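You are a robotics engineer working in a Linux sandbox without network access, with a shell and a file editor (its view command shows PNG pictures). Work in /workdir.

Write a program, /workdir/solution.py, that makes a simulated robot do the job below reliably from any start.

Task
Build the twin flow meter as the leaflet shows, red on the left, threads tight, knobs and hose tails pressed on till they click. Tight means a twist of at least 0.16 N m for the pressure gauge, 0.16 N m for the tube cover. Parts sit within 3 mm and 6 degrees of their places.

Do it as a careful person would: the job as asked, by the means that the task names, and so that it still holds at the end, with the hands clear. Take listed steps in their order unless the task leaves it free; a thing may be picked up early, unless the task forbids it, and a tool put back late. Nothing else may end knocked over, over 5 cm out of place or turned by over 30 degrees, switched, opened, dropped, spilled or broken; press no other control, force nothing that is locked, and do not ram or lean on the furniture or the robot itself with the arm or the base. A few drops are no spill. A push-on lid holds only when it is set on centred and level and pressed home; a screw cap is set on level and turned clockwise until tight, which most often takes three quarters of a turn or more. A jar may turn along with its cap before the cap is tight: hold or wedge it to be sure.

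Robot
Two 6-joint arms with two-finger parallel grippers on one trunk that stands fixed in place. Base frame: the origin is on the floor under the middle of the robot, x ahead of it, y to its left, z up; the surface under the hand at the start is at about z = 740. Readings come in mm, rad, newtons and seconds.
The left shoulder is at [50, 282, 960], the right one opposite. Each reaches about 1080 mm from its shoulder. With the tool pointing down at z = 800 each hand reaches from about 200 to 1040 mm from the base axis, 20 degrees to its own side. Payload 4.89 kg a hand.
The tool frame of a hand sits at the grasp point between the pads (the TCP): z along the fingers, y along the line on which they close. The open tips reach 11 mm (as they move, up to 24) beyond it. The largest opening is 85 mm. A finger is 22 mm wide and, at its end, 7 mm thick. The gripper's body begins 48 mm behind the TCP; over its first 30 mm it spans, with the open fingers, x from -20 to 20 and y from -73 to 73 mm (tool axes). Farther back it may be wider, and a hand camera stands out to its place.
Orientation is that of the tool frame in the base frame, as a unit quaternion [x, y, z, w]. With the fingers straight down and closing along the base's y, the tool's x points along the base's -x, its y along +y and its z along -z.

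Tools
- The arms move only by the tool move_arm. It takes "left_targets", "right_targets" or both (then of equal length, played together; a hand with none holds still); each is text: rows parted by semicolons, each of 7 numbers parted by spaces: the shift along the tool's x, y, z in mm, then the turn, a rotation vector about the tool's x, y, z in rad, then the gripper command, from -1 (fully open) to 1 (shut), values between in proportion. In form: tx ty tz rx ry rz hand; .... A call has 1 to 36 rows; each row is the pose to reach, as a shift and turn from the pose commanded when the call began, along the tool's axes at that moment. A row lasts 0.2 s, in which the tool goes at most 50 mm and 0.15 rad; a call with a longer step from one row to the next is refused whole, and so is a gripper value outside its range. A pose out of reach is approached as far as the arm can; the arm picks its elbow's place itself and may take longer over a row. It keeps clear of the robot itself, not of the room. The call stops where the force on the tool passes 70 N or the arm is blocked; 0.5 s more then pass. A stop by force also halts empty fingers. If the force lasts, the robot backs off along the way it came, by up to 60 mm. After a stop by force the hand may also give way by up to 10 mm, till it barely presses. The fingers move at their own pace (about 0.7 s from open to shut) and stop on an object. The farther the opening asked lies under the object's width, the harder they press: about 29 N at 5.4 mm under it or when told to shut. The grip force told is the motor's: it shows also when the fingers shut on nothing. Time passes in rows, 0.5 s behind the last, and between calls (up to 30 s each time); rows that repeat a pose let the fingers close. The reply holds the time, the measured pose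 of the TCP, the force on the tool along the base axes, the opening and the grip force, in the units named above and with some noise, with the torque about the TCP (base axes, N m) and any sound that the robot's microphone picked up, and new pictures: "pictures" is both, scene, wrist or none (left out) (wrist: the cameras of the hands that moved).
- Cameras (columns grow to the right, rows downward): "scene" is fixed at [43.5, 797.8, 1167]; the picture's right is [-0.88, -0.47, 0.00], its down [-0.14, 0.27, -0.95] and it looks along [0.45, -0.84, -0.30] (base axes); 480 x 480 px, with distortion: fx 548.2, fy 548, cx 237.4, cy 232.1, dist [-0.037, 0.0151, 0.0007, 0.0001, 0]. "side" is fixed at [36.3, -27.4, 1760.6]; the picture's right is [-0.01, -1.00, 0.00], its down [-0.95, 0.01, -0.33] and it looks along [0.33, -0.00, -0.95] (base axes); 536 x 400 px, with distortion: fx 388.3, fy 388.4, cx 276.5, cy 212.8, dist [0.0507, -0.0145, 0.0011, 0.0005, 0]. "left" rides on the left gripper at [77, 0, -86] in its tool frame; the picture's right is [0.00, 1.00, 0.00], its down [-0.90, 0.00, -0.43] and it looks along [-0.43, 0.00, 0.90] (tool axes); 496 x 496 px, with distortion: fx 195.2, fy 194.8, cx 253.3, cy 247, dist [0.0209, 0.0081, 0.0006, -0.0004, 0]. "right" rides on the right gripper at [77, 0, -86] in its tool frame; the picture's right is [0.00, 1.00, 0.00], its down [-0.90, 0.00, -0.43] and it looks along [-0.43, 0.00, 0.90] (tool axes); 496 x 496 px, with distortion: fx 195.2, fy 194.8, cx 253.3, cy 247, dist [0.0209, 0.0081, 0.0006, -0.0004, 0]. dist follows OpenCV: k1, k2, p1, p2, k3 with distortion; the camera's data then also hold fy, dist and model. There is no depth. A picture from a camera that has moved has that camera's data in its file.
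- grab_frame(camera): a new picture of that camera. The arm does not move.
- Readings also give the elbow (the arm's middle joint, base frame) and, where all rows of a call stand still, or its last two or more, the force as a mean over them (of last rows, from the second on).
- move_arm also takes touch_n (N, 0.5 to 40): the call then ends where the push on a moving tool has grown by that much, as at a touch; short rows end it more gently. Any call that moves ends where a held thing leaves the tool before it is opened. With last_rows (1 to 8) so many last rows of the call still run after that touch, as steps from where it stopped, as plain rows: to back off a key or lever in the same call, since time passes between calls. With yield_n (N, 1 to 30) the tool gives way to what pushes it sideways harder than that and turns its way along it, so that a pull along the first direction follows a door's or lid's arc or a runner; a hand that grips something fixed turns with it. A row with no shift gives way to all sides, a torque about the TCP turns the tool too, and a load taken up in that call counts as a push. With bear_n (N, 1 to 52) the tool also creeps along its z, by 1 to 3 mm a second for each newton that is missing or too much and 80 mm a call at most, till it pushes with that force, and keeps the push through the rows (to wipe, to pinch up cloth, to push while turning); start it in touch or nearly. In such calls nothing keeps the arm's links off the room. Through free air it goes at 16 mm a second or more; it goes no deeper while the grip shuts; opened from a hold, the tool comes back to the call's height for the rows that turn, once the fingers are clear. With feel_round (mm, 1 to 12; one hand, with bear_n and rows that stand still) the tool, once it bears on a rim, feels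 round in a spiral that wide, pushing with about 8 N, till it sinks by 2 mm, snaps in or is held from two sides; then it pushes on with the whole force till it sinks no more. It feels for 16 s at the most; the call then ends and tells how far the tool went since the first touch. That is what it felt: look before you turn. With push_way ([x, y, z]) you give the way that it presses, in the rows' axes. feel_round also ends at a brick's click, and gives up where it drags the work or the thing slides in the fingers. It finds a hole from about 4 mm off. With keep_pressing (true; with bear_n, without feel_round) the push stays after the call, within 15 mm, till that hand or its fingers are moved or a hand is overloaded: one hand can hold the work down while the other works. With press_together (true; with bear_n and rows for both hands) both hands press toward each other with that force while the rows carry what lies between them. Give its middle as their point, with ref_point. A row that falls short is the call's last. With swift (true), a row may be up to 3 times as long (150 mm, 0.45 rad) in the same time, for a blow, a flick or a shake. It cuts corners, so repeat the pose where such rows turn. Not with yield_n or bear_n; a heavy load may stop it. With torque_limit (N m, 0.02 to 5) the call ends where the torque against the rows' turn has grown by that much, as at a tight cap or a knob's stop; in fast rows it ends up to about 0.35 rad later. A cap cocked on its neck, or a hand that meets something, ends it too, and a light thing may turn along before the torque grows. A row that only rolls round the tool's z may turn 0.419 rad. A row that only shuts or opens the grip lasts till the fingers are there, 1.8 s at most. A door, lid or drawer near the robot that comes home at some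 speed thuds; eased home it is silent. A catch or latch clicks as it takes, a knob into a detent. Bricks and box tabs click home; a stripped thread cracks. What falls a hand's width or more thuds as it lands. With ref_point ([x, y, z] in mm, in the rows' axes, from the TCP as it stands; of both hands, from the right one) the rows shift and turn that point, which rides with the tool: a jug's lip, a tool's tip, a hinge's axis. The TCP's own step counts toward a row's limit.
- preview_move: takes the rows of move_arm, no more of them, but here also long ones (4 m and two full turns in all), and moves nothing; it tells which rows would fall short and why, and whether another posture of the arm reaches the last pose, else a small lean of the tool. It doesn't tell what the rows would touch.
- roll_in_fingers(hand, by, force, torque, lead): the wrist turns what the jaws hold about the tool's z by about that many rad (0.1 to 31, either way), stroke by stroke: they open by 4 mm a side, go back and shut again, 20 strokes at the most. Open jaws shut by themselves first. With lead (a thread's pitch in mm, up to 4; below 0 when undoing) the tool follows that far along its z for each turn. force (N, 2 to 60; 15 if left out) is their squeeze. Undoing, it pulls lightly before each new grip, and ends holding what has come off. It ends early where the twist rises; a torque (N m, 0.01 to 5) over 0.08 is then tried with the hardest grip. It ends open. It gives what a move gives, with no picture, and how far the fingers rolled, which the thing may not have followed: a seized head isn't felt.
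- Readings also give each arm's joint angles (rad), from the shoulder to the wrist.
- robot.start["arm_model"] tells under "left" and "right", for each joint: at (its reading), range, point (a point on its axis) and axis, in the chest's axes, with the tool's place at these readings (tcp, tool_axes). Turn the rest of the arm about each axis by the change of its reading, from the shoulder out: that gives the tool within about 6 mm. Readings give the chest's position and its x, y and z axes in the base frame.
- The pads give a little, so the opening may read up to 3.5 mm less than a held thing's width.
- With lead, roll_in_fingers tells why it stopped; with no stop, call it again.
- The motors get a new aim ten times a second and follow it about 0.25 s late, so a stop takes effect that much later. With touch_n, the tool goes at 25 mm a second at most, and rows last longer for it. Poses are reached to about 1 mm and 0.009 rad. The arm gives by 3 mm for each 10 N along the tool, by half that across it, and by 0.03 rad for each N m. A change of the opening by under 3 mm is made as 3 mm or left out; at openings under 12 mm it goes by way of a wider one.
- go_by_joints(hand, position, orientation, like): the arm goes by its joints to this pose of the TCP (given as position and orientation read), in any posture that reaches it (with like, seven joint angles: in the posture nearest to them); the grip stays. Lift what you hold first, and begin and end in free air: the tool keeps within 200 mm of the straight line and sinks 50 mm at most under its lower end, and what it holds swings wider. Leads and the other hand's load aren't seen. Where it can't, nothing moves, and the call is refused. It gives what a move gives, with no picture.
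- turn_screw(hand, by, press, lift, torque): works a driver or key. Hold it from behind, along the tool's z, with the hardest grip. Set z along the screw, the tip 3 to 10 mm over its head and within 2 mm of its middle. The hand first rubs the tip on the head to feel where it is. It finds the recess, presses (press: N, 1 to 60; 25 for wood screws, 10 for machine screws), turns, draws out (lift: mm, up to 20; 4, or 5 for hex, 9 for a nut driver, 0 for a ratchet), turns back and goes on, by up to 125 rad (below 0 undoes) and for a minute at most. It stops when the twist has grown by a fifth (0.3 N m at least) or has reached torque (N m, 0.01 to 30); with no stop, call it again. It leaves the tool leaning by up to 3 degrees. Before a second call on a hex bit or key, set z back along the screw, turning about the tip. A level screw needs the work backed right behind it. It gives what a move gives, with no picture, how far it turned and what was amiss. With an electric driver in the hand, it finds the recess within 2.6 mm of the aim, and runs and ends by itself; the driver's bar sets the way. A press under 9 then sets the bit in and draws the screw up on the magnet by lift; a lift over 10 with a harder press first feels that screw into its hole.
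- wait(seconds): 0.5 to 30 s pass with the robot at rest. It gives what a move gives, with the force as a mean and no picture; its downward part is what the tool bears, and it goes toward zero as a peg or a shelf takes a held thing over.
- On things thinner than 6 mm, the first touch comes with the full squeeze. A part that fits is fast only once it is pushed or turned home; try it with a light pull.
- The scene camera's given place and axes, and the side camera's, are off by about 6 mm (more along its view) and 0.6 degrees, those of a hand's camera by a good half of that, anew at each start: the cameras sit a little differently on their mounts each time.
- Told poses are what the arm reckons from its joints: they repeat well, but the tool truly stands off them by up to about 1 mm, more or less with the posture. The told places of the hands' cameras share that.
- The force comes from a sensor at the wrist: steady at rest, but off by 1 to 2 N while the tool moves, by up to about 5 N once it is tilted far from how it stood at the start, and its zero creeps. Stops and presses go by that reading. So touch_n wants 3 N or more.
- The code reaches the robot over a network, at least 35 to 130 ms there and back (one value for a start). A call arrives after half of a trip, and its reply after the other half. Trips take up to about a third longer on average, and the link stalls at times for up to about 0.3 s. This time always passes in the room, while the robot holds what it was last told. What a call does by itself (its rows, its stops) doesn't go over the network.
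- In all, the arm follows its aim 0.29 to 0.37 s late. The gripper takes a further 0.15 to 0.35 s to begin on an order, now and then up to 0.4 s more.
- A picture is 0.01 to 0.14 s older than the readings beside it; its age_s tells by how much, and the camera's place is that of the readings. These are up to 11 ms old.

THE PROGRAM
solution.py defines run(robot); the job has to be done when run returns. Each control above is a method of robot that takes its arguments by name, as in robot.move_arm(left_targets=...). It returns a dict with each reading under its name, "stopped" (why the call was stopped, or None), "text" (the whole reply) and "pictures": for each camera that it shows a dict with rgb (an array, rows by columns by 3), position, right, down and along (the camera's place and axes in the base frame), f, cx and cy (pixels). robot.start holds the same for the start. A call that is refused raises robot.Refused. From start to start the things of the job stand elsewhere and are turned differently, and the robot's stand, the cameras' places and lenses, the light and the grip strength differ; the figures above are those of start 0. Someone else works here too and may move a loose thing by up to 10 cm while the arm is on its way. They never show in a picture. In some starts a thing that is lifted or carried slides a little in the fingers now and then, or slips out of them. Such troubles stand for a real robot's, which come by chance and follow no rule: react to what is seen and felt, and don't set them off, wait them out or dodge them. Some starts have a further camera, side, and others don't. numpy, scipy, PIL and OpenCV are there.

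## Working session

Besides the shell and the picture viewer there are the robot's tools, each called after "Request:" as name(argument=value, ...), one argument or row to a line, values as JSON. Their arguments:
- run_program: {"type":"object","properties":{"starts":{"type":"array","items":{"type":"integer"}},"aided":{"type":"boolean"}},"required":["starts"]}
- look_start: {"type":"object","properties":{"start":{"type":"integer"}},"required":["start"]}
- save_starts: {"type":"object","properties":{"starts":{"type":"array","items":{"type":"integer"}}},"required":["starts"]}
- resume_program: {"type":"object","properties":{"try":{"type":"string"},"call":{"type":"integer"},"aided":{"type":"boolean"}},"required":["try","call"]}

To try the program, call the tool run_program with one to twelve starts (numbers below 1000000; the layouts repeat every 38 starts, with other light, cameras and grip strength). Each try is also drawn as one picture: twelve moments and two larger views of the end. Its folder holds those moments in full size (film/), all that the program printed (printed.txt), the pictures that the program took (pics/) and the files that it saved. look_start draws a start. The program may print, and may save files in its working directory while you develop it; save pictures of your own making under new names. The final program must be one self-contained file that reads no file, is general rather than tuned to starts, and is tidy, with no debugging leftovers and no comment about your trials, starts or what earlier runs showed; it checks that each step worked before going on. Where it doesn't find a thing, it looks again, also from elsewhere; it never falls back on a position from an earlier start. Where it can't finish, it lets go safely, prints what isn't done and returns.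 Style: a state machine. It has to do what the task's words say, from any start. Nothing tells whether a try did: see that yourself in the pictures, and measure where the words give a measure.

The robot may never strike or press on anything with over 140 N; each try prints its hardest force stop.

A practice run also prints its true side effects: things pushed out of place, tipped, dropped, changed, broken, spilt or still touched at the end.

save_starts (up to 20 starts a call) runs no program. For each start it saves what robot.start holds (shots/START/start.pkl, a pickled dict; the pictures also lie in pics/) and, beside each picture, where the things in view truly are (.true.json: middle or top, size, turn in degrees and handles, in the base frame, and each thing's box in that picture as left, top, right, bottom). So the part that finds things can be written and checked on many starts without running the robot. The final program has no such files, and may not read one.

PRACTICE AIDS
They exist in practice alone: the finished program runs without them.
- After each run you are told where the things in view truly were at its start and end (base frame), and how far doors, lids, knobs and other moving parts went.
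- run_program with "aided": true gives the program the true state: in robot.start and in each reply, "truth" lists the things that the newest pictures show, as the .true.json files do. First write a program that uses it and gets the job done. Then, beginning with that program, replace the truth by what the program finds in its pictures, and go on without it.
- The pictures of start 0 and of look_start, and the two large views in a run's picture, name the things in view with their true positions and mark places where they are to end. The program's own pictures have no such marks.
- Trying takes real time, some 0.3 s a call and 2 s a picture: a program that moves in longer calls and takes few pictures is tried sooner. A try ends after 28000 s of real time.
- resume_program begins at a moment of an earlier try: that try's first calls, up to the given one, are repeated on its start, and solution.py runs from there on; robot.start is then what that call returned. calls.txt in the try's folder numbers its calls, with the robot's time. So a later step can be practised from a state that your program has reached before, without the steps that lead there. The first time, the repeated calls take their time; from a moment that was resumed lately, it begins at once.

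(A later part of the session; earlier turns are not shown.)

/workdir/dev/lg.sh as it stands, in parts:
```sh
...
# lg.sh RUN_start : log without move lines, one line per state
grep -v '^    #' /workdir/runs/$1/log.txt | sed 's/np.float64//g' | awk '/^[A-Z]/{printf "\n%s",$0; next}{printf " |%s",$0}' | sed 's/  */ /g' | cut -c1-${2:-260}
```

View /workdir/runs/024_start269/film.png

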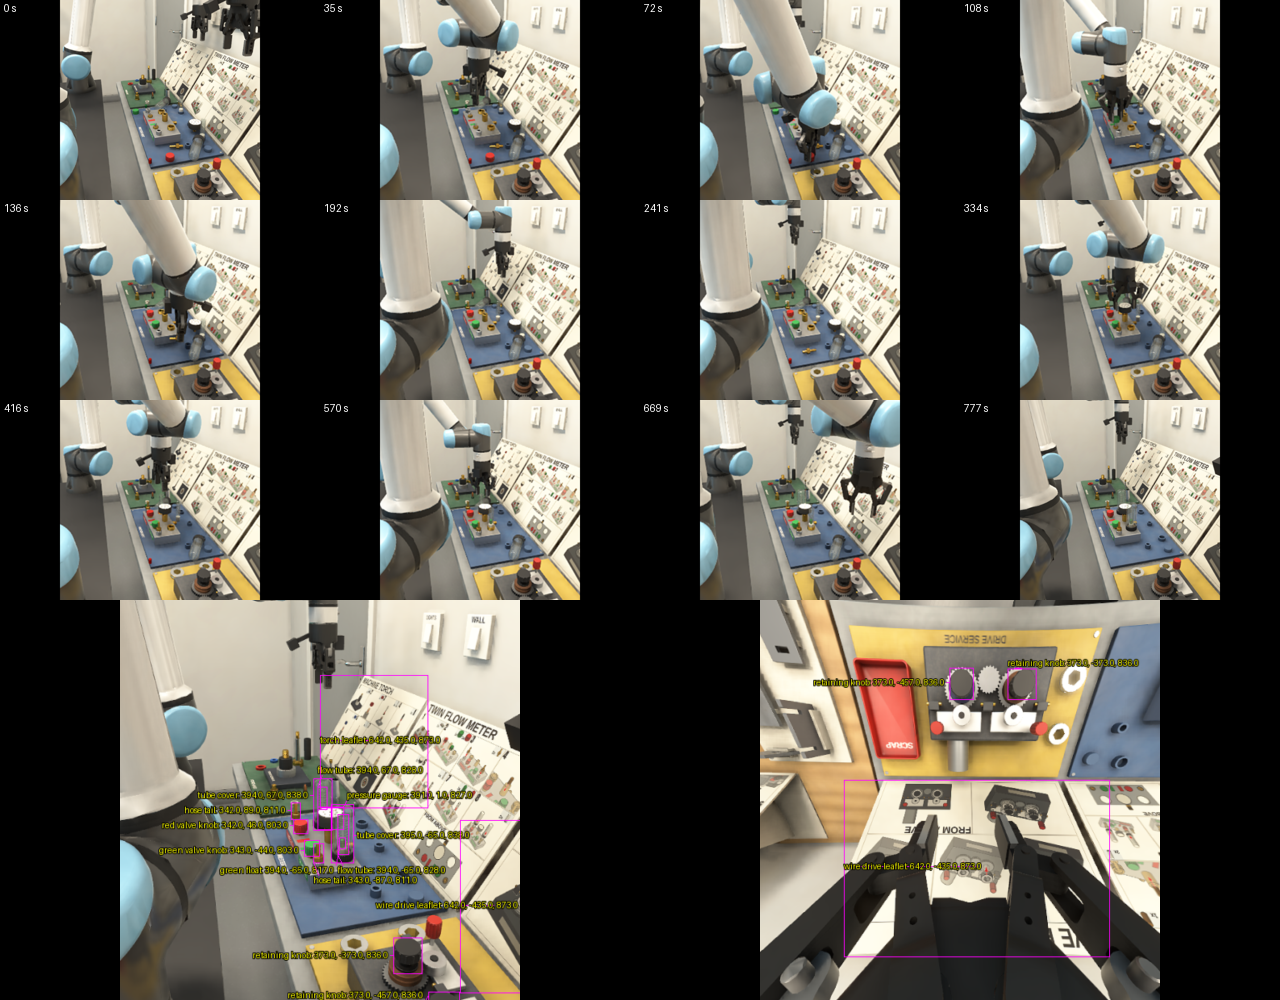

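Request:
run_program(
  starts=[276,277,278,279,280,281,282,283,284,285],
  aided=false,
)

```text
start 276: the program ran to its end; ended at 664 s after 470 calls; force stops 0; side effects: none; picture: runs/025_start276/film.png
truly, at the start (base frame, mm): sintered filter middle [278.0, 6.0, 749.0], turned -28.0 degrees; flow tube middle [498.0, 160.0, 792.0], turned -90.0 degrees; red float middle [510.0, -167.0, 745.0], turned -1.0 degrees; flow tube middle [498.0, -60.0, 792.0], turned -90.0 degrees; green float middle [265.0, 45.0, 745.0], turned 92.0 degrees; pressure gauge middle [495.0, 50.0, 775.0], turned -90.0 degrees; tube cover middle [349.0, 204.0, 769.0], turned -37.0 degrees; red valve knob middle [323.0, -92.0, 759.0], turned -178.0 degrees; hose tail middle [422.0, 267.0, 754.0], turned -170.0 degrees; tube cover middle [385.0, -142.0, 769.0], turned 0.0 degrees; green valve knob middle [287.0, 287.0, 759.0], turned -123.0 degrees; hose tail middle [430.0, -93.0, 775.0], turned -90.0 degrees; wire drive leaflet middle [642.0, -385.0, 873.0], turned -90.0 degrees; light wall switch middle [736.0, 170.0, 1148.0], turned to 8.0 degrees (shut -8.0, open 8.0); wire liner middle [490.0, 380.0, 794.0], turned -90.0 degrees; push-on nozzle middle [480.0, 310.0, 780.0], turned -90.0 degrees
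truly, at the end (base frame, mm): flow tube middle [394.0, -16.0, 828.0], turned -121.0 degrees; red float middle [395.0, 117.0, 817.0], turned -18.0 degrees; flow tube middle [395.0, 116.0, 828.0], turned -75.0 degrees; green float middle [394.0, -16.0, 817.0], turned 55.0 degrees; pressure gauge middle [390.0, 50.0, 827.0], turned -82.0 degrees; tube cover middle [395.0, 116.0, 838.0], turned 129.0 degrees; red valve knob middle [343.0, 96.0, 803.0], turned -163.0 degrees; hose tail middle [341.0, -37.0, 811.0], turned 90.0 degrees; tube cover middle [393.0, -16.0, 838.0], turned -95.0 degrees; green valve knob middle [342.0, 6.0, 803.0], turned -136.0 degrees; hose tail middle [343.0, 139.0, 811.0], turned -60.0 degrees; retaining knob middle [373.0, -407.0, 836.0], turned -90.0 degrees; wire liner middle [490.0, 380.0, 794.0], turned -90.0 degrees; torch leaflet middle [642.0, 485.0, 873.0], turned -90.0 degrees; burnt drive roll middle [373.0, -407.0, 815.0], turned -90.0 degrees; wire drive leaflet middle [642.0, -385.0, 873.0], turned -90.0 degrees
truly, parts that move: light wall switch turns from -8 (shut) to 8 (open) degrees: 8 at the start, 8 to 8 on the way, 8 at the end
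The flow meter is built.

start 277: the program ran to its end; ended at 609 s after 423 calls; force stops 0; side effects: none; picture: runs/025_start277/film.png
truly, at the start (base frame, mm): sintered filter middle [274.0, 90.0, 759.0], turned -22.0 degrees; flow tube middle [448.0, 60.0, 792.0], turned -90.0 degrees; red float middle [251.0, -62.0, 759.0], turned 128.0 degrees; flow tube middle [448.0, -160.0, 792.0], turned -90.0 degrees; green float middle [412.0, 13.0, 759.0], turned -167.0 degrees; pressure gauge middle [427.0, -72.0, 768.0], turned -61.0 degrees; tube cover middle [440.0, 125.0, 801.0], turned -90.0 degrees; red valve knob middle [291.0, -204.0, 759.0], turned -74.0 degrees; hose tail middle [330.0, 115.0, 758.0], turned -40.0 degrees; tube cover middle [440.0, -225.0, 801.0], turned -90.0 degrees; green valve knob middle [221.0, 147.0, 749.0], turned -30.0 degrees; hose tail middle [352.0, -210.0, 758.0], turned -81.0 degrees; light wall switch middle [686.0, 70.0, 1148.0], turned to 8.0 degrees (shut -8.0, open 8.0); room light switch middle [686.0, 270.0, 1148.0], turned to 8.0 degrees (shut -8.0, open 8.0); new drive roll middle [390.0, -311.0, 757.0], turned -56.0 degrees; flow meter leaflet middle [592.0, -50.0, 873.0], turned -90.0 degrees
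truly, at the end (base frame, mm): sintered filter middle [339.0, -50.0, 795.0], turned -23.0 degrees; flow tube middle [343.0, -115.0, 828.0], turned -105.0 degrees; red float middle [341.0, 18.0, 817.0], turned 164.0 degrees; flow tube middle [342.0, 17.0, 828.0], turned -60.0 degrees; green float middle [343.0, -114.0, 817.0], turned -178.0 degrees; pressure gauge middle [339.0, -49.0, 827.0], turned -21.0 degrees; tube cover middle [344.0, -115.0, 838.0], turned -112.0 degrees; red valve knob middle [291.0, -4.0, 803.0], turned -75.0 degrees; hose tail middle [290.0, 39.0, 811.0], turned 120.0 degrees; tube cover middle [342.0, 17.0, 838.0], turned -51.0 degrees; green valve knob middle [291.0, -94.0, 803.0], turned -75.0 degrees; hose tail middle [292.0, -137.0, 811.0], turned -160.0 degrees; retaining knob middle [323.0, -423.0, 836.0], turned -90.0 degrees; retaining knob middle [323.0, -507.0, 836.0], turned -90.0 degrees; torch neck middle [400.0, 500.0, 805.0], turned -90.0 degrees; wire drive leaflet middle [592.0, -485.0, 873.0], turned -90.0 degrees
truly, parts that move: light wall switch turns from -8 (shut) to 8 (open) degrees: 8 at the start, 8 to 8 on the way, 8 at the end; room light switch turns from -8 (shut) to 8 (open) degrees: 8 at the start, 8 to 8 on the way, 8 at the end
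The flow meter is built.

start 278: the program ran to its end; ended at 649 s after 486 calls; force stops 0; side effects: none; picture: runs/025_start278/film.png
truly, at the start (base frame, mm): sintered filter middle [345.0, 130.0, 759.0], turned 85.0 degrees; flow tube middle [548.0, 210.0, 792.0], turned -90.0 degrees; red float middle [312.0, -115.0, 749.0], turned -115.0 degrees; flow tube middle [548.0, -10.0, 792.0], turned -90.0 degrees; green float middle [345.0, 173.0, 759.0], turned -10.0 degrees; pressure gauge middle [553.0, 43.0, 771.0], turned 180.0 degrees; tube cover middle [372.0, 252.0, 769.0], turned -20.0 degrees; red valve knob middle [394.0, -82.0, 759.0], turned -132.0 degrees; hose tail middle [511.0, 258.0, 758.0], turned -13.0 degrees; tube cover middle [540.0, -75.0, 801.0], turned -90.0 degrees; green valve knob middle [335.0, 319.0, 754.0], turned -116.0 degrees; hose tail middle [460.0, -96.0, 758.0], turned -35.0 degrees; light wall switch middle [786.0, 220.0, 1148.0], turned to 8.0 degrees (shut -8.0, open 8.0); room light switch middle [786.0, 420.0, 1148.0], turned to 8.0 degrees (shut -8.0, open 8.0); new drive roll middle [490.0, -161.0, 757.0], turned -56.0 degrees; retaining knob middle [423.0, -273.0, 836.0], turned -90.0 degrees
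truly, at the end (base frame, mm): sintered filter middle [439.0, 100.0, 795.0], turned 65.0 degrees; flow tube middle [443.0, 166.0, 828.0], turned -91.0 degrees; red float middle [444.0, 166.0, 817.0], turned -63.0 degrees; flow tube middle [443.0, 34.0, 828.0], turned -91.0 degrees; green float middle [444.0, 34.0, 817.0], turned -49.0 degrees; pressure gauge middle [440.0, 100.0, 827.0], turned -171.0 degrees; tube cover middle [444.0, 34.0, 838.0], turned 115.0 degrees; red valve knob middle [392.0, 145.0, 803.0], turned -118.0 degrees; hose tail middle [392.0, 188.0, 811.0], turned 136.0 degrees; tube cover middle [444.0, 166.0, 838.0], turned -53.0 degrees; green valve knob middle [392.0, 55.0, 803.0], turned -121.0 degrees; hose tail middle [392.0, 12.0, 811.0], turned -103.0 degrees; wire liner middle [540.0, 430.0, 794.0], turned -90.0 degrees; retaining knob middle [423.0, -357.0, 836.0], turned -90.0 degrees; torch leaflet middle [692.0, 535.0, 873.0], turned -90.0 degrees; burnt drive roll middle [423.0, -357.0, 815.0], turned -90.0 degrees
truly, parts that move: light wall switch turns from -8 (shut) to 8 (open) degrees: 8 at the start, 8 to 8 on the way, 8 at the end; room light switch turns from -8 (shut) to 8 (open) degrees: 8 at the start, 8 to 8 on the way, 8 at the end
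inspect: the red knob is not where it was
The flow meter is built.

start 279: the program ran to its end; ended at 601 s after 430 calls; force stops 0; side effects: none; picture: runs/025_start279/film.png
truly, at the start (base frame, mm): sintered filter middle [473.0, -163.0, 759.0], turned -176.0 degrees; flow tube middle [548.0, 110.0, 792.0], turned -90.0 degrees; red float middle [429.0, -146.0, 759.0], turned 141.0 degrees; flow tube middle [548.0, -110.0, 792.0], turned -90.0 degrees; green float middle [477.0, 275.0, 759.0], turned -169.0 degrees; pressure gauge middle [545.0, 0.0, 775.0], turned -90.0 degrees; tube cover middle [540.0, 175.0, 801.0], turned -90.0 degrees; red valve knob middle [373.0, -162.0, 759.0], turned -118.0 degrees; hose tail middle [447.0, 193.0, 758.0], turned -69.0 degrees; tube cover middle [564.0, -259.0, 768.0], turned 6.0 degrees; green valve knob middle [371.0, 185.0, 759.0], turned 75.0 degrees; hose tail middle [532.0, -52.0, 758.0], turned -72.0 degrees; light wall switch middle [786.0, 120.0, 1148.0], turned to 8.0 degrees (shut -8.0, open 8.0); push-on nozzle middle [530.0, 260.0, 780.0], turned -90.0 degrees; room light switch middle [786.0, 320.0, 1148.0], turned to 8.0 degrees (shut -8.0, open 8.0); retaining knob middle [423.0, -373.0, 836.0], turned -90.0 degrees
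truly, at the end (base frame, mm): sintered filter middle [439.0, 0.0, 795.0], turned -175.0 degrees; flow tube middle [442.0, -67.0, 828.0], turned -105.0 degrees; red float middle [445.0, 65.0, 817.0], turned 142.0 degrees; flow tube middle [444.0, 65.0, 828.0], turned -75.0 degrees; green float middle [443.0, -66.0, 817.0], turned 139.0 degrees; pressure gauge middle [440.0, 0.0, 827.0], turned -83.0 degrees; tube cover middle [445.0, 66.0, 838.0], turned -95.0 degrees; red valve knob middle [392.0, 45.0, 803.0], turned -118.0 degrees; hose tail middle [393.0, 88.0, 811.0], turned 120.0 degrees; tube cover middle [443.0, -66.0, 838.0], turned -113.0 degrees; green valve knob middle [391.0, -45.0, 803.0], turned 44.0 degrees; hose tail middle [391.0, -88.0, 811.0], turned -120.0 degrees; retaining knob middle [423.0, -457.0, 836.0], turned -90.0 degrees; retaining knob middle [423.0, -373.0, 836.0], turned -90.0 degrees; torch leaflet middle [692.0, 435.0, 873.0], turned -90.0 degrees; burnt drive roll middle [423.0, -457.0, 815.0], turned -90.0 degrees
truly, parts that move: light wall switch turns from -8 (shut) to 8 (open) degrees: 8 at the start, 8 to 8 on the way, 8 at the end; room light switch turns from -8 (shut) to 8 (open) degrees: 8 at the start, 8 to 8 on the way, 8 at the end
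The flow meter is built.

start 280: the program ran to its end; ended at 683 s after 504 calls; force stops 0; side effects: none; picture: runs/025_start280/film.png
truly, at the start (base frame, mm): sintered filter middle [409.0, 217.0, 745.0], turned 174.0 degrees; flow tube middle [448.0, 110.0, 792.0], turned -90.0 degrees; red float middle [392.0, -155.0, 759.0], turned 58.0 degrees; flow tube middle [448.0, -110.0, 792.0], turned -90.0 degrees; green float middle [467.0, 215.0, 749.0], turned 150.0 degrees; pressure gauge middle [445.0, 0.0, 775.0], turned -90.0 degrees; tube cover middle [440.0, 175.0, 801.0], turned -90.0 degrees; red valve knob middle [224.0, -83.0, 754.0], turned -146.0 degrees; hose tail middle [380.0, 170.0, 758.0], turned 28.0 degrees; tube cover middle [264.0, -162.0, 769.0], turned 163.0 degrees; green valve knob middle [223.0, 144.0, 754.0], turned 144.0 degrees; hose tail middle [413.0, -97.0, 758.0], turned -63.0 degrees; light wall switch middle [686.0, 120.0, 1148.0], turned to 8.0 degrees (shut -8.0, open 8.0); wire liner middle [440.0, 330.0, 794.0], turned -90.0 degrees; push-on nozzle middle [430.0, 260.0, 780.0], turned -90.0 degrees; torch leaflet middle [592.0, 435.0, 873.0], turned -90.0 degrees
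truly, at the end (base frame, mm): sintered filter middle [340.0, 0.0, 795.0], turned 161.0 degrees; flow tube middle [344.0, -66.0, 828.0], turned -121.0 degrees; red float middle [345.0, 64.0, 817.0], turned 98.0 degrees; flow tube middle [345.0, 65.0, 828.0], turned -77.0 degrees; green float middle [343.0, -66.0, 817.0], turned 115.0 degrees; pressure gauge middle [340.0, -1.0, 827.0], turned -82.0 degrees; tube cover middle [345.0, 65.0, 838.0], turned -93.0 degrees; red valve knob middle [293.0, 45.0, 803.0], turned -165.0 degrees; hose tail middle [292.0, -88.0, 811.0], turned 102.0 degrees; tube cover middle [344.0, -67.0, 838.0], turned -112.0 degrees; green valve knob middle [292.0, -45.0, 803.0], turned 168.0 degrees; hose tail middle [293.0, 88.0, 811.0], turned -108.0 degrees; retaining knob middle [323.0, -457.0, 836.0], turned -90.0 degrees; retaining knob middle [323.0, -373.0, 836.0], turned -90.0 degrees; wire drive leaflet middle [592.0, -435.0, 873.0], turned -90.0 degrees; torch leaflet middle [592.0, 435.0, 873.0], turned -90.0 degrees
truly, parts that move: light wall switch turns from -8 (shut) to 8 (open) degrees: 8 at the start, 8 to 8 on the way, 8 at the end
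The flow meter is built.

start 281: the program ran to its end; ended at 601 s after 430 calls; force stops 0; side effects: none; picture: runs/025_start281/film.png
truly, at the start (base frame, mm): sintered filter middle [315.0, 68.0, 749.0], turned -72.0 degrees; flow tube middle [548.0, 160.0, 792.0], turned -90.0 degrees; red float middle [399.0, -162.0, 749.0], turned -91.0 degrees; flow tube middle [548.0, -60.0, 792.0], turned -90.0 degrees; green float middle [469.0, 241.0, 759.0], turned -146.0 degrees; pressure gauge middle [535.0, 99.0, 771.0], turned -62.0 degrees; tube cover middle [361.0, 295.0, 768.0], turned 151.0 degrees; red valve knob middle [328.0, -170.0, 754.0], turned -105.0 degrees; hose tail middle [411.0, 190.0, 758.0], turned 30.0 degrees; tube cover middle [540.0, -125.0, 801.0], turned -90.0 degrees; green valve knob middle [335.0, 207.0, 759.0], turned -16.0 degrees; hose tail middle [461.0, -118.0, 758.0], turned 1.0 degrees; wire liner middle [540.0, 380.0, 794.0], turned -90.0 degrees; push-on nozzle middle [530.0, 310.0, 780.0], turned -90.0 degrees; torch leaflet middle [692.0, 485.0, 873.0], turned -90.0 degrees; heavy contact tip middle [465.0, 360.0, 769.0], turned -90.0 degrees
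truly, at the end (base frame, mm): flow tube middle [446.0, 116.0, 828.0], turned -90.0 degrees; red float middle [447.0, 116.0, 817.0], turned -66.0 degrees; flow tube middle [444.0, -16.0, 828.0], turned -91.0 degrees; green float middle [444.0, -16.0, 817.0], turned 164.0 degrees; pressure gauge middle [441.0, 50.0, 827.0], turned -70.0 degrees; tube cover middle [444.0, -16.0, 838.0], turned 128.0 degrees; red valve knob middle [394.0, 95.0, 803.0], turned -94.0 degrees; hose tail middle [392.0, -38.0, 811.0], turned 106.0 degrees; tube cover middle [446.0, 116.0, 838.0], turned -55.0 degrees; green valve knob middle [393.0, 5.0, 803.0], turned -46.0 degrees; hose tail middle [394.0, 138.0, 811.0], turned -91.0 degrees; retaining knob middle [423.0, -407.0, 836.0], turned -90.0 degrees; wire liner middle [540.0, 380.0, 794.0], turned -90.0 degrees; torch leaflet middle [692.0, 485.0, 873.0], turned -90.0 degrees; burnt drive roll middle [423.0, -407.0, 815.0], turned -90.0 degrees; wire drive leaflet middle [692.0, -385.0, 873.0], turned -90.0 degrees
The flow meter is built.

start 282: the program ran to its end; ended at 631 s after 431 calls; force stops 0; side effects: none; picture: runs/025_start282/film.png
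truly, at the start (base frame, mm): sintered filter middle [441.0, -144.0, 759.0], turned 1.0 degrees; flow tube middle [448.0, 110.0, 792.0], turned -90.0 degrees; red float middle [214.0, -142.0, 749.0], turned -144.0 degrees; flow tube middle [448.0, -110.0, 792.0], turned -90.0 degrees; green float middle [337.0, 317.0, 759.0], turned 13.0 degrees; pressure gauge middle [445.0, 0.0, 775.0], turned -90.0 degrees; tube cover middle [440.0, 175.0, 801.0], turned -90.0 degrees; red valve knob middle [238.0, -80.0, 759.0], turned 150.0 degrees; hose tail middle [281.0, 158.0, 758.0], turned -105.0 degrees; tube cover middle [313.0, -160.0, 769.0], turned 34.0 degrees; green valve knob middle [236.0, 235.0, 759.0], turned -111.0 degrees; hose tail middle [425.0, -73.0, 758.0], turned 127.0 degrees; light wall switch middle [686.0, 120.0, 1148.0], turned to 8.0 degrees (shut -8.0, open 8.0); flow meter leaflet middle [592.0, 0.0, 873.0], turned -90.0 degrees; room light switch middle [686.0, 320.0, 1148.0], turned to 8.0 degrees (shut -8.0, open 8.0); retaining knob middle [323.0, -373.0, 836.0], turned -90.0 degrees
truly, at the end (base frame, mm): sintered filter middle [338.0, 1.0, 795.0], turned 17.0 degrees; flow tube middle [342.0, -67.0, 828.0], turned -121.0 degrees; red float middle [342.0, 67.0, 817.0], turned -103.0 degrees; flow tube middle [342.0, 66.0, 828.0], turned -75.0 degrees; green float middle [341.0, -67.0, 817.0], turned -44.0 degrees; pressure gauge middle [339.0, 0.0, 827.0], turned -81.0 degrees; tube cover middle [343.0, 66.0, 838.0], turned -94.0 degrees; red valve knob middle [291.0, 45.0, 803.0], turned 151.0 degrees; hose tail middle [291.0, 88.0, 811.0], turned 120.0 degrees; tube cover middle [342.0, -66.0, 838.0], turned -103.0 degrees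; green valve knob middle [290.0, -45.0, 803.0], turned -125.0 degrees; hose tail middle [290.0, -88.0, 811.0], turned -120.0 degrees; retaining knob middle [323.0, -457.0, 836.0], turned -90.0 degrees; retaining knob middle [323.0, -373.0, 836.0], turned -90.0 degrees; burnt drive roll middle [323.0, -457.0, 815.0], turned -90.0 degrees; wire drive leaflet middle [592.0, -435.0, 873.0], turned -90.0 degrees
truly, parts that move: light wall switch turns from -8 (shut) to 8 (open) degrees: 8 at the start, 8 to 8 on the way, 8 at the end; room light switch turns from -8 (shut) to 8 (open) degrees: 8 at the start, 8 to 8 on the way, 8 at the end
The flow meter is built.

start 283: the program ran to its end; ended at 431 s after 297 calls; force stops 0; side effects: fm knob purge is still touched; picture: runs/025_start283/film.png
truly, at the start (base frame, mm): sintered filter middle [438.0, -203.0, 759.0], turned 48.0 degrees; flow tube middle [598.0, 60.0, 792.0], turned -90.0 degrees; red float middle [511.0, -216.0, 759.0], turned 12.0 degrees; flow tube middle [598.0, -160.0, 792.0], turned -90.0 degrees; green float middle [615.0, 181.0, 759.0], turned -58.0 degrees; pressure gauge middle [588.0, -91.0, 771.0], turned 96.0 degrees; tube cover middle [530.0, 166.0, 769.0], turned -89.0 degrees; red valve knob middle [391.0, -115.0, 759.0], turned -154.0 degrees; hose tail middle [530.0, 93.0, 775.0], turned -90.0 degrees; tube cover middle [590.0, -225.0, 801.0], turned -90.0 degrees; green valve knob middle [365.0, 57.0, 753.0], turned 81.0 degrees; hose tail middle [563.0, -158.0, 758.0], turned 56.0 degrees; retaining knob middle [473.0, -423.0, 836.0], turned -90.0 degrees; rusty drive roll middle [473.0, -423.0, 815.0], turned -90.0 degrees; new drive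 roll middle [540.0, -311.0, 757.0], turned -56.0 degrees; retaining knob middle [473.0, -507.0, 836.0], turned -90.0 degrees
truly, at the end (base frame, mm): sintered filter middle [438.0, -203.0, 759.0], turned 48.0 degrees; flow tube middle [598.0, 60.0, 792.0], turned -90.0 degrees; red float middle [511.0, -216.0, 759.0], turned 12.0 degrees; flow tube middle [598.0, -160.0, 792.0], turned -90.0 degrees; green float middle [615.0, 181.0, 759.0], turned -58.0 degrees; pressure gauge middle [588.0, -91.0, 771.0], turned 96.0 degrees; tube cover middle [530.0, 166.0, 769.0], turned -89.0 degrees; red valve knob middle [442.0, -5.0, 803.0], turned -94.0 degrees; hose tail middle [530.0, 93.0, 775.0], turned -90.0 degrees; tube cover middle [590.0, -225.0, 801.0], turned -90.0 degrees; green valve knob middle [598.0, -451.0, 994.0], turned -172.0 degrees; hose tail middle [563.0, -158.0, 758.0], turned 56.0 degrees; retaining knob middle [473.0, -423.0, 836.0], turned -90.0 degrees; retaining knob middle [473.0, -507.0, 836.0], turned -90.0 degrees; rusty drive roll middle [473.0, -423.0, 815.0], turned -90.0 degrees; wire drive leaflet middle [742.0, -485.0, 873.0], turned -90.0 degrees
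seat: the right green knob did not go in
seat: the right green knob did not go in
seat: the right green knob did not go in
seat: the right green knob did not go in
seat: the right green knob did not go in
pick: the fingers met something on the way in
pick: the fingers met something on the way in
pick: the fingers met something on the way in
pick: the fingers met something on the way in
set_down: found no way to put the green knob down
set_down: found no way to put the green knob down
give_up: found no way to put the green knob down
Not done: right green knob, left hose tail, right hose tail, filter, gauge, left flow tube, right flow tube, left red float, right green float, left tube cover, right tube cover

start 284: the program ran to its end; ended at 668 s after 493 calls; force stops 0; side effects: none; picture: runs/025_start284/film.png
truly, at the start (base frame, mm): sintered filter middle [448.0, -148.0, 759.0], turned 116.0 degrees; flow tube middle [498.0, 110.0, 792.0], turned -90.0 degrees; red float middle [349.0, 124.0, 759.0], turned -170.0 degrees; flow tube middle [498.0, -110.0, 792.0], turned -90.0 degrees; green float middle [281.0, 222.0, 749.0], turned 82.0 degrees; pressure gauge middle [495.0, 0.0, 775.0], turned -90.0 degrees; tube cover middle [360.0, 165.0, 769.0], turned -159.0 degrees; red valve knob middle [315.0, -193.0, 759.0], turned 120.0 degrees; hose tail middle [455.0, 163.0, 758.0], turned -85.0 degrees; tube cover middle [490.0, -175.0, 801.0], turned -90.0 degrees; green valve knob middle [276.0, 131.0, 755.0], turned 165.0 degrees; hose tail middle [402.0, -161.0, 758.0], turned -110.0 degrees; wire drive leaflet middle [642.0, -435.0, 873.0], turned -90.0 degrees; push-on nozzle middle [480.0, 260.0, 780.0], turned -90.0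 degrees; wire liner middle [490.0, 330.0, 794.0], turned -90.0 degrees; retaining knob middle [373.0, -373.0, 836.0], turned -90.0 degrees
truly, at the end (base frame, mm): sintered filter middle [391.0, 0.0, 795.0], turned 119.0 degrees; flow tube middle [394.0, -65.0, 828.0], turned -106.0 degrees; red float middle [396.0, 67.0, 817.0], turned 168.0 degrees; flow tube middle [395.0, 66.0, 828.0], turned -75.0 degrees; green float middle [395.0, -65.0, 817.0], turned 20.0 degrees; pressure gauge middle [390.0, 0.0, 827.0], turned -81.0 degrees; tube cover middle [394.0, -66.0, 838.0], turned 114.0 degrees; red valve knob middle [342.0, 45.0, 803.0], turned -165.0 degrees; hose tail middle [342.0, -88.0, 811.0], turned 105.0 degrees; tube cover middle [394.0, 66.0, 838.0], turned -55.0 degrees; green valve knob middle [342.0, -45.0, 803.0], turned 105.0 degrees; hose tail middle [343.0, 88.0, 811.0], turned -106.0 degrees; retaining knob middle [373.0, -457.0, 836.0], turned -90.0 degrees; retaining knob middle [373.0, -373.0, 836.0], turned -90.0 degrees; wire drive leaflet middle [642.0, -435.0, 873.0], turned -90.0 degrees; torch leaflet middle [642.0, 435.0, 873.0], turned -90.0 degrees
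The flow meter is built.

start 285: the program ran to its end; ended at 730 s after 520 calls; force stops 0; side effects: none; picture: runs/025_start285/film.png
truly, at the start (base frame, mm): sintered filter middle [451.0, -180.0, 759.0], turned 107.0 degrees; flow tube middle [598.0, 60.0, 792.0], turned -90.0 degrees; red float middle [371.0, -42.0, 745.0], turned 89.0 degrees; flow tube middle [598.0, -160.0, 792.0], turned -90.0 degrees; green float middle [370.0, 158.0, 745.0], turned 83.0 degrees; pressure gauge middle [587.0, 2.0, 771.0], turned 102.0 degrees; tube cover middle [590.0, 125.0, 801.0], turned -90.0 degrees; red valve knob middle [396.0, -233.0, 759.0], turned 129.0 degrees; hose tail middle [431.0, 109.0, 758.0], turned -18.0 degrees; tube cover middle [565.0, -253.0, 769.0], turned -68.0 degrees; green valve knob middle [372.0, 22.0, 754.0], turned -58.0 degrees; hose tail middle [503.0, -197.0, 758.0], turned -110.0 degrees; retaining knob middle [473.0, -423.0, 836.0], turned -90.0 degrees; retaining knob middle [473.0, -507.0, 836.0], turned -90.0 degrees; light wall switch middle [836.0, 70.0, 1148.0], turned to 8.0 degrees (shut -8.0, open 8.0); rusty drive roll middle [473.0, -423.0, 815.0], turned -90.0 degrees
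truly, at the end (base frame, mm): sintered filter middle [489.0, -50.0, 795.0], turned 114.0 degrees; flow tube middle [492.0, -116.0, 828.0], turned -104.0 degrees; red float middle [492.0, 15.0, 817.0], turned -150.0 degrees; flow tube middle [493.0, 16.0, 828.0], turned -75.0 degrees; green float middle [492.0, -115.0, 817.0], turned -11.0 degrees; pressure gauge middle [489.0, -50.0, 827.0], turned 111.0 degrees; tube cover middle [493.0, 16.0, 838.0], turned -95.0 degrees; red valve knob middle [441.0, -5.0, 803.0], turned 149.0 degrees; hose tail middle [441.0, 38.0, 811.0], turned 105.0 degrees; tube cover middle [492.0, -116.0, 838.0], turned -128.0 degrees; green valve knob middle [441.0, -95.0, 803.0], turned -124.0 degrees; hose tail middle [440.0, -138.0, 811.0], turned -121.0 degrees; retaining knob middle [473.0, -423.0, 836.0], turned -90.0 degrees; retaining knob middle [473.0, -507.0, 836.0], turned -90.0 degrees; wire drive leaflet middle [742.0, -485.0, 873.0], turned -90.0 degrees; rusty drive roll middle [473.0, -423.0, 815.0], turned -90.0 degrees
truly, parts that move: light wall switch turns from -8 (shut) to 8 (open) degrees: 8 at the start, 8 to 8 on the way, 8 at the end
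inspect: the red knob is not where it was
The flow meter is built.
```

```bash
cd /workdir; awk '/^CHOOSE right green/{f=1} f' runs/025_start283/log.txt | sed 's/np.float64//g' | cut -c1-220 | head -150
```

```text
CHOOSE right green knob #70 t92 pic27 right
  chose right MOVE c52 tilt0 w27+10 [-105.0, 108.0, -33.0]
INSPECT right green knob #71 t92 pic27 right
    #73 94.5 r4 [388.7, 129.3, 898.6] w36.5 F[0.0, 1.0, 0.0] Tz-0.01 
    #76 96.0 r3 [388.9, -10.3, 899.7] w36.5 F[-0.0, 1.0, 0.0] Tz-0.01 
    #78 97.8 r5 [362.2, 58.7, 812.6] w36.5 F[-0.0, 1.0, 0.0] Tz0.00 
  seen q0.86 no truth MOVE c51 tilt0 w27+10
PICK right green knob #80 t98 pic30 right
    #81 99.4 r1 [361.4, 58.9, 811.5] w36.5 F[-0.0, 1.0, 1.0] Tz0.01 
    #82 102.0 r9 [360.9, 58.3, 770.6] w36.5 F[0.0, 0.0, 0.0] Tz0.00 {'touch_n': 4.0}
    #83 103.3 r1 [360.9, 58.3, 770.5] w26.7 F[0.0, 0.0, 1.0] Tz0.01 
    #84 104.6 r3 [360.8, 58.3, 800.4] w26.7 F[0.0, 1.0, -1.0] Tz-0.02 
SET_DOWN right green knob #84 t105 pic30 right
    #86 108.5 r14 [457.9, 117.2, 795.7] w26.7 F[0.0, 1.0, 1.0] Tz0.01 
    #87 110.5 r7 [457.1, 117.9, 780.3] w26.7 F[0.0, 1.0, 1.0] Tz0.01 {'touch_n': 4.0} stopped in row 7 (right hand): touch
    #88 111.9 r1 [457.0, 117.9, 780.2] w39.2 F[0.0, 1.0, 0.0] Tz0.01 
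    #89 113.2 r3 [457.2, 117.6, 814.8] w39.2 F[-0.0, 1.0, -0.0] Tz-0.02 
CHOOSE right green knob #89 t113 pic30 right
    #90 116.7 r12 [599.5, -600.5, 999.7] w39.2 F[-0.0, 0.0, 0.0] Tz-0.01 
  chose left PASS_ON c26 tilt0 w27+10 [-10.0, 165.0, -23.0]
INSPECT right green knob #91 t117 pic30 left
    #93 119.2 l8 [384.2, 102.7, 899.4] w36.7 F[0.0, -0.0, 0.0] Tz0.01 
    #96 120.7 l3 [507.3, 173.4, 899.6] w36.7 F[0.0, -0.0, -0.0] Tz-0.01 
    #98 122.6 l5 [464.9, 103.9, 822.1] w36.7 F[-0.0, -1.0, 0.0] Tz0.00 
  seen q0.74 no truth PASS_ON c24 tilt0 w27+10
PICK right green knob #100 t123 pic33 left
    #101 126.9 l16 [453.6, 126.2, 822.0] w36.7 F[-0.0, -0.0, 0.0] Tz0.02 
    #102 129.7 l9 [453.0, 126.5, 780.2] w36.7 F[0.0, -1.0, 0.0] Tz-0.01 {'touch_n': 4.0}
    #103 131.0 l1 [452.9, 125.7, 780.3] w26.7 F[-0.0, -1.0, 0.0] Tz-0.02 
    #104 132.4 l3 [452.9, 125.9, 810.0] w26.7 F[0.0, -0.0, -0.0] Tz0.00 
HAND_OVER right green knob #104 t132 pic33 left
    #105 135.1 l10 [499.8, 0.7, 935.2] w26.7 F[0.0, 2.0, -1.0] Tz-0.01 
    #106 137.3 r7 [497.8, -98.8, 1009.8] w39.2 F[0.0, 0.0, 0.0] Tz-0.02 
    #107 138.6 r3 [500.6, -48.3, 960.0] w39.2 F[-0.0, 1.0, 0.0] Tz-0.05 
    #108 140.4 r5 [499.3, -35.0, 946.5] w39.2 F[-0.0, 0.0, 1.0] Tz-0.05 {'touch_n': 4.0}
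    #109 141.7 r1 [499.6, -34.6, 947.1] w25.9 F[1.0, 2.0, 3.0] Tz-0.16 
    #110 143.0 l1 [499.9, 0.5, 935.1] w39.2 F[-0.0, 1.0, -1.0] Tz0.06 
    #111 144.6 l4 [499.8, 49.9, 984.5] w39.2 F[0.0, 1.0, -2.0] Tz0.02 
SEAT right green knob #111 t145 pic33 right
    #112 146.8 l7 [600.4, 599.8, 999.7] w39.2 F[-0.0, -1.0, 0.0] Tz0.01 
    #114 149.6 r10 [439.7, -93.9, 845.8] w25.7 F[0.0, 1.0, 0.0] Tz0.01 
  block [467.9, -49.3, -0.1] q0.78
  load no truth
    #116 150.7 r1 [440.3, -93.5, 840.5] w25.7 F[0.0, 0.0, 0.0] Tz0.02 
    #117 152.3 r7 [439.7, -94.5, 835.7] w25.1 F[0.0, 1.0, 1.0] Tz0.02 {'touch_n': 4.0} stopped in row 5 (right hand): touch
    #118 153.6 r6 [439.7, -94.5, 835.6] w25.1 F[-0.0, 1.0, 1.0] Tz0.01 {'touch_n': 8.0} stopped in row 4 (right hand): touch
    #119 170.9 r2 [439.6, -93.7, 835.4] w25.1 F[-1.0, -2.0, 8.0] Tz-0.03 {'bear_n': 8, 'feel_round': 4} the right tool went since the first touch: [-0.5, 0.7, -0.4]
  TROUBLE the right green knob did not go in
RECOVER right green knob #119 t171 pic34 right
    #121 174.4 r6 [439.0, -93.3, 902.1] w25.1 F[0.0, 1.0, 0.0] Tz-0.01 
SEAT right green knob #121 t174 pic34 right
    #123 176.7 r7 [439.3, -49.7, 829.6] w25.1 F[0.0, 1.0, 0.0] Tz0.01 
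    #124 178.8 r9 [438.7, -49.9, 814.4] w25.1 F[1.0, 1.0, 1.0] Tz0.01 {'touch_n': 4.0} stopped in row 8 (right hand): touch
    #126 181.5 r9 [440.4, -93.9, 845.7] w25.1 F[-0.0, 1.0, 0.0] Tz0.03 
  block [468.1, -49.3, -0.1] q0.77
  load no truth
    #128 182.6 r1 [439.8, -94.8, 840.4] w25.1 F[1.0, 1.0, 0.0] Tz0.01 
    #129 184.1 r7 [440.1, -95.1, 835.4] w25.1 F[0.0, 1.0, 2.0] Tz0.01 {'touch_n': 4.0} stopped in row 5 (right hand): touch
    #130 185.5 r6 [440.1, -95.2, 835.4] w25.1 F[0.0, 1.0, 1.0] Tz0.01 {'touch_n': 8.0} stopped in row 4 (right hand): touch
    #131 202.8 r2 [439.7, -94.9, 835.1] w25.1 F[-0.0, 1.0, 8.0] Tz-0.01 {'bear_n': 8, 'feel_round': 4} the right tool went since the first touch: [-0.2, 0.3, -0.2]
  TROUBLE the right green knob did not go in
RECOVER right green knob #131 t203 pic35 right
    #133 206.3 r6 [439.8, -94.4, 901.2] w25.1 F[-0.0, 1.0, 0.0] Tz-0.02 
SEAT right green knob #133 t206 pic35 right
    #135 208.6 r7 [439.3, -50.0, 829.5] w25.1 F[-0.0, 0.0, 1.0] Tz0.02 
    #136 210.9 r10 [439.3, -49.7, 814.1] w25.1 F[-0.0, 1.0, 1.0] Tz0.01 {'touch_n': 4.0} stopped in row 8 (right hand): touch
    #138 213.6 r9 [439.4, -94.0, 844.9] w25.1 F[-0.0, 1.0, 1.0] Tz0.01 
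  block [468.1, -49.1, -0.1] q0.74
  load no truth
    #140 214.6 r1 [440.7, -93.4, 840.8] w25.1 F[-0.0, 1.0, 0.0] Tz-0.01 
    #141 216.2 r7 [441.0, -93.1, 835.0] w25.1 F[0.0, 1.0, 1.0] Tz0.02 {'touch_n': 4.0} stopped in row 5 (right hand): touch
    #142 217.5 r6 [441.0, -93.1, 835.0] w25.1 F[0.0, 1.0, 1.0] Tz0.02 {'touch_n': 8.0} stopped in row 4 (right hand): touch
    #143 234.8 r2 [440.8, -93.5, 834.9] w24.8 F[-0.0, -3.0, 11.0] Tz-0.02 {'bear_n': 8, 'feel_round': 4} the right tool went since the first touch: [0.0, -0.1, -0.1]
  TROUBLE the right green knob did not go in
RECOVER right green knob #143 t235 pic36 right
    #145 238.3 r6 [439.2, -92.3, 900.6] w24.8 F[0.0, 1.0, 0.0] Tz-0.03 
SEAT right green knob #145 t238 pic36 right
    #147 240.6 r7 [439.4, -48.9, 829.3] w24.8 F[-0.0, 1.0, 1.0] Tz0.00 
    #148 242.8 r10 [439.4, -49.7, 814.3] w24.8 F[0.0, 1.0, 1.0] Tz0.01 {'touch_n': 4.0} stopped in row 8 (right hand): touch
    #150 245.5 r9 [439.9, -94.2, 845.2] w24.8 F[0.0, 1.0, 0.0] Tz0.02 
  block [468.1, -49.2, -0.1] q0.74
  load no truth
    #152 246.6 r1 [438.6, -95.0, 840.0] w24.8 F[-0.0, 1.0, 0.0] Tz0.01 
    #153 248.2 r7 [438.7, -95.0, 835.0] w24.8 F[-0.0, 1.0, 1.0] Tz0.01 {'touch_n': 4.0} stopped in row 5 (right hand): touch
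    #154 249.5 r6 [438.7, -95.0, 835.0] w24.8 F[0.0, 1.0, 1.0] Tz0.02 {'touch_n': 8.0} stopped in row 4 (right hand): touch
    #155 266.8 r2 [438.1, -94.7, 835.0] w24.8 F[-1.0, 0.0, 8.0] Tz-0.02 {'bear_n': 8, 'feel_round': 4} the right tool went since the first touch: [-0.4, 0.3, 0.0]
  TROUBLE the right green knob did not go in
RECOVER right green knob #155 t267 pic37 right
    #157 270.3 r6 [438.1, -94.2, 900.7] w24.8 F[-0.0, 1.0, -0.0] Tz-0.03 
SEAT right green knob #157 t270 pic37 right
    #159 272.8 r7 [439.9, -49.8, 829.8] w24.8 F[0.0, 1.0, 0.0] Tz0.01 
    #160 275.0 r10 [439.0, -49.7, 814.2] w24.8 F[-0.0, 1.0, 1.0] Tz0.01 {'touch_n': 4.0} stopped in row 8 (right hand): touch
    #162 277.7 r9 [439.9, -94.1, 845.6] w24.8 F[-0.0, 0.0, 1.0] Tz0.00 
  block [468.1, -49.3, -0.1] q0.78
  load no truth
    #164 278.7 r1 [440.9, -94.5, 840.2] w24.8 F[-0.0, 1.0, 1.0] Tz0.01 
    #165 280.3 r7 [441.5, -95.3, 834.9] w24.8 F[-0.0, 1.0, 1.0] Tz0.00 {'touch_n': 4.0} stopped in row 5 (right hand): touch
    #166 281.7 r6 [441.3, -95.1, 834.9] w24.8 F[0.0, 1.0, 1.0] Tz0.00 {'touch_n': 8.0} stopped in row 4 (right hand): touch
    #167 299.0 r2 [440.8, -94.1, 834.6] w24.8 F[0.0, -2.0, 8.0] Tz-0.01 {'bear_n': 8, 'feel_round': 4} the right tool went since the first touch: [-0.5, 1.1, -0.1]
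  TROUBLE the right green knob did not go in
RECOVER right green knob #167 t299 pic38 right
    #169 302.5 r6 [440.4, -93.3, 901.9] w24.8 F[-0.0, 1.0, -0.0] Tz-0.01 
SET_DOWN right green knob #169 t302 pic38 right
    #171 305.7 r11 [568.7, 5.8, 793.0] w24.8 F[-1.0, 0.0, 0.0] Tz0.01 
    #172 307.8 r7 [568.7, 5.9, 778.2] w24.8 F[-0.0, 0.0, 2.0] Tz-0.01 {'touch_n': 4.0} stopped in row 7 (right hand): touch
    #173 309.2 r1 [568.7, 5.9, 778.2] w36.7 F[-0.0, 1.0, 1.0] Tz0.00 
    #174 310.5 r3 [568.4, 5.5, 813.1] w36.7 F[0.0, 1.0, 0.0] Tz-0.03 
CHOOSE right green knob #174 t310 pic38 right
  chose right SEAT c7 tilt0 w27+10 [100.0, 55.0, -27.0]
INSPECT right green knob #175 t310 pic38 right
    #177 314.1 r6 [555.7, 79.3, 899.4] w36.7 F[0.0, 0.0, 0.0] Tz0.00 
    #180 315.8 r3 [625.6, -42.3, 899.7] w36.7 F[0.0, 0.0, 0.0] Tz0.00 
    #182 317.7 r5 [568.3, 5.9, 813.8] w36.7 F[0.0, 1.0, 0.0] Tz0.01 
  seen q0.83 no truth MOVE c82 tilt45 w27+10
PICK right green knob #184 t318 pic41 right
    #185 321.1 r10 [589.4, 44.2, 802.3] w36.7 F[0.0, 1.0, 0.0] Tz0.00 
    #186 322.4 r8 [587.7, 40.9, 797.7] w36.7 F[0.0, 1.0, 1.0] Tz0.04 {'touch_n': 4.0} stopped in row 4 (right hand): touch
  TROUBLE the fingers met something on the way in
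RECOVER right green knob #186 t322 pic41 right
    #188 326.5 r9 [587.7, 41.0, 898.3] w36.7 F[0.0, 1.0, -1.0] Tz-0.01 
CHOOSE right green knob #188 t326 pic41 right
    #189 334.3 r8 [602.9, -600.2, 1001.3] w36.7 F[-1.0, 1.0, -0.0] Tz-0.01 
  chose left MOVE c83 tilt45 w27+10 [99.0, 55.0, -27.0]
INSPECT right green knob #190 t334 pic41 left
    #192 336.6 l7 [519.1, 62.5, 899.2] w35.9 F[0.0, 0.0, -0.0] Tz0.00 
    #195 338.2 l3 [640.8, -6.3, 899.6] w35.9 F[-0.0, 0.0, 0.0] Tz-0.01 
    #197 340.5 l7 [589.5, 44.9, 802.0] w35.9 F[-2.0, 1.0, -2.0] Tz0.21 
  seen q0.77 no truth MOVE c82 tilt45 w27+10
PICK right green knob #199 t340 pic44 left
    #200 342.0 l1 [590.6, 43.6, 801.6] w35.9 F[-1.0, 2.0, -3.0] Tz0.21 
    #201 343.3 l8 [587.8, 39.6, 797.5] w35.9 F[-2.0, 1.0, -2.0] Tz0.20 {'touch_n': 4.0} stopped in row 4 (left hand): touch
  TROUBLE the fingers met something on the way in
RECOVER right green knob #201 t343 pic44 left
    #203 346.4 l4 [602.2, 64.5, 825.8] w35.9 F[-1.0, 1.0, -3.0] Tz0.15 
    #204 348.6 l7 [602.3, 64.9, 898.7] w35.9 F[-1.0, 1.0, -3.0] Tz0.17 
CHOOSE right green knob #204 t349 pic44 left
  chose left MOVE c89 tilt45 w27+10 [100.0, 55.0, -27.0]
INSPECT right green knob #205 t349 pic44 left
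    #207 358.5 l10 [617.0, -51.5, 899.8] w35.9 F[-1.0, -0.0, 0.0] Tz-0.01 
    #210 360.0 l3 [495.6, 18.5, 899.5] w35.9 F[0.0, -0.0, 0.0] Tz-0.01 
    #212 362.3 l7 [590.1, 45.3, 801.7] w35.9 F[-2.0, 1.0, -3.0] Tz0.21 
  seen q0.82 no truth MOVE c86 tilt45 w27+10
PICK right green knob #214 t362 pic47 left
    #215 363.8 l1 [590.7, 44.1, 801.8] w35.9 F[-1.0, 2.0, -3.0] Tz0.22 
    #216 365.2 l8 [588.4, 39.0, 797.6] w35.9 F[-2.0, 2.0, -2.0] Tz0.22 {'touch_n': 4.0} stopped in row 4 (left hand): touch
  TROUBLE the fingers met something on the way in
RECOVER right green knob #216 t365 pic47 left
    #218 368.3 l4 [602.2, 64.3, 825.7] w35.9 F[-2.0, 1.0, -3.0] Tz0.19 
    #219 370.4 l7 [602.4, 64.2, 898.8] w35.9 F[-1.0, 1.0, -2.0] Tz0.13 
CHOOSE right green knob #219 t370 pic47 left
```

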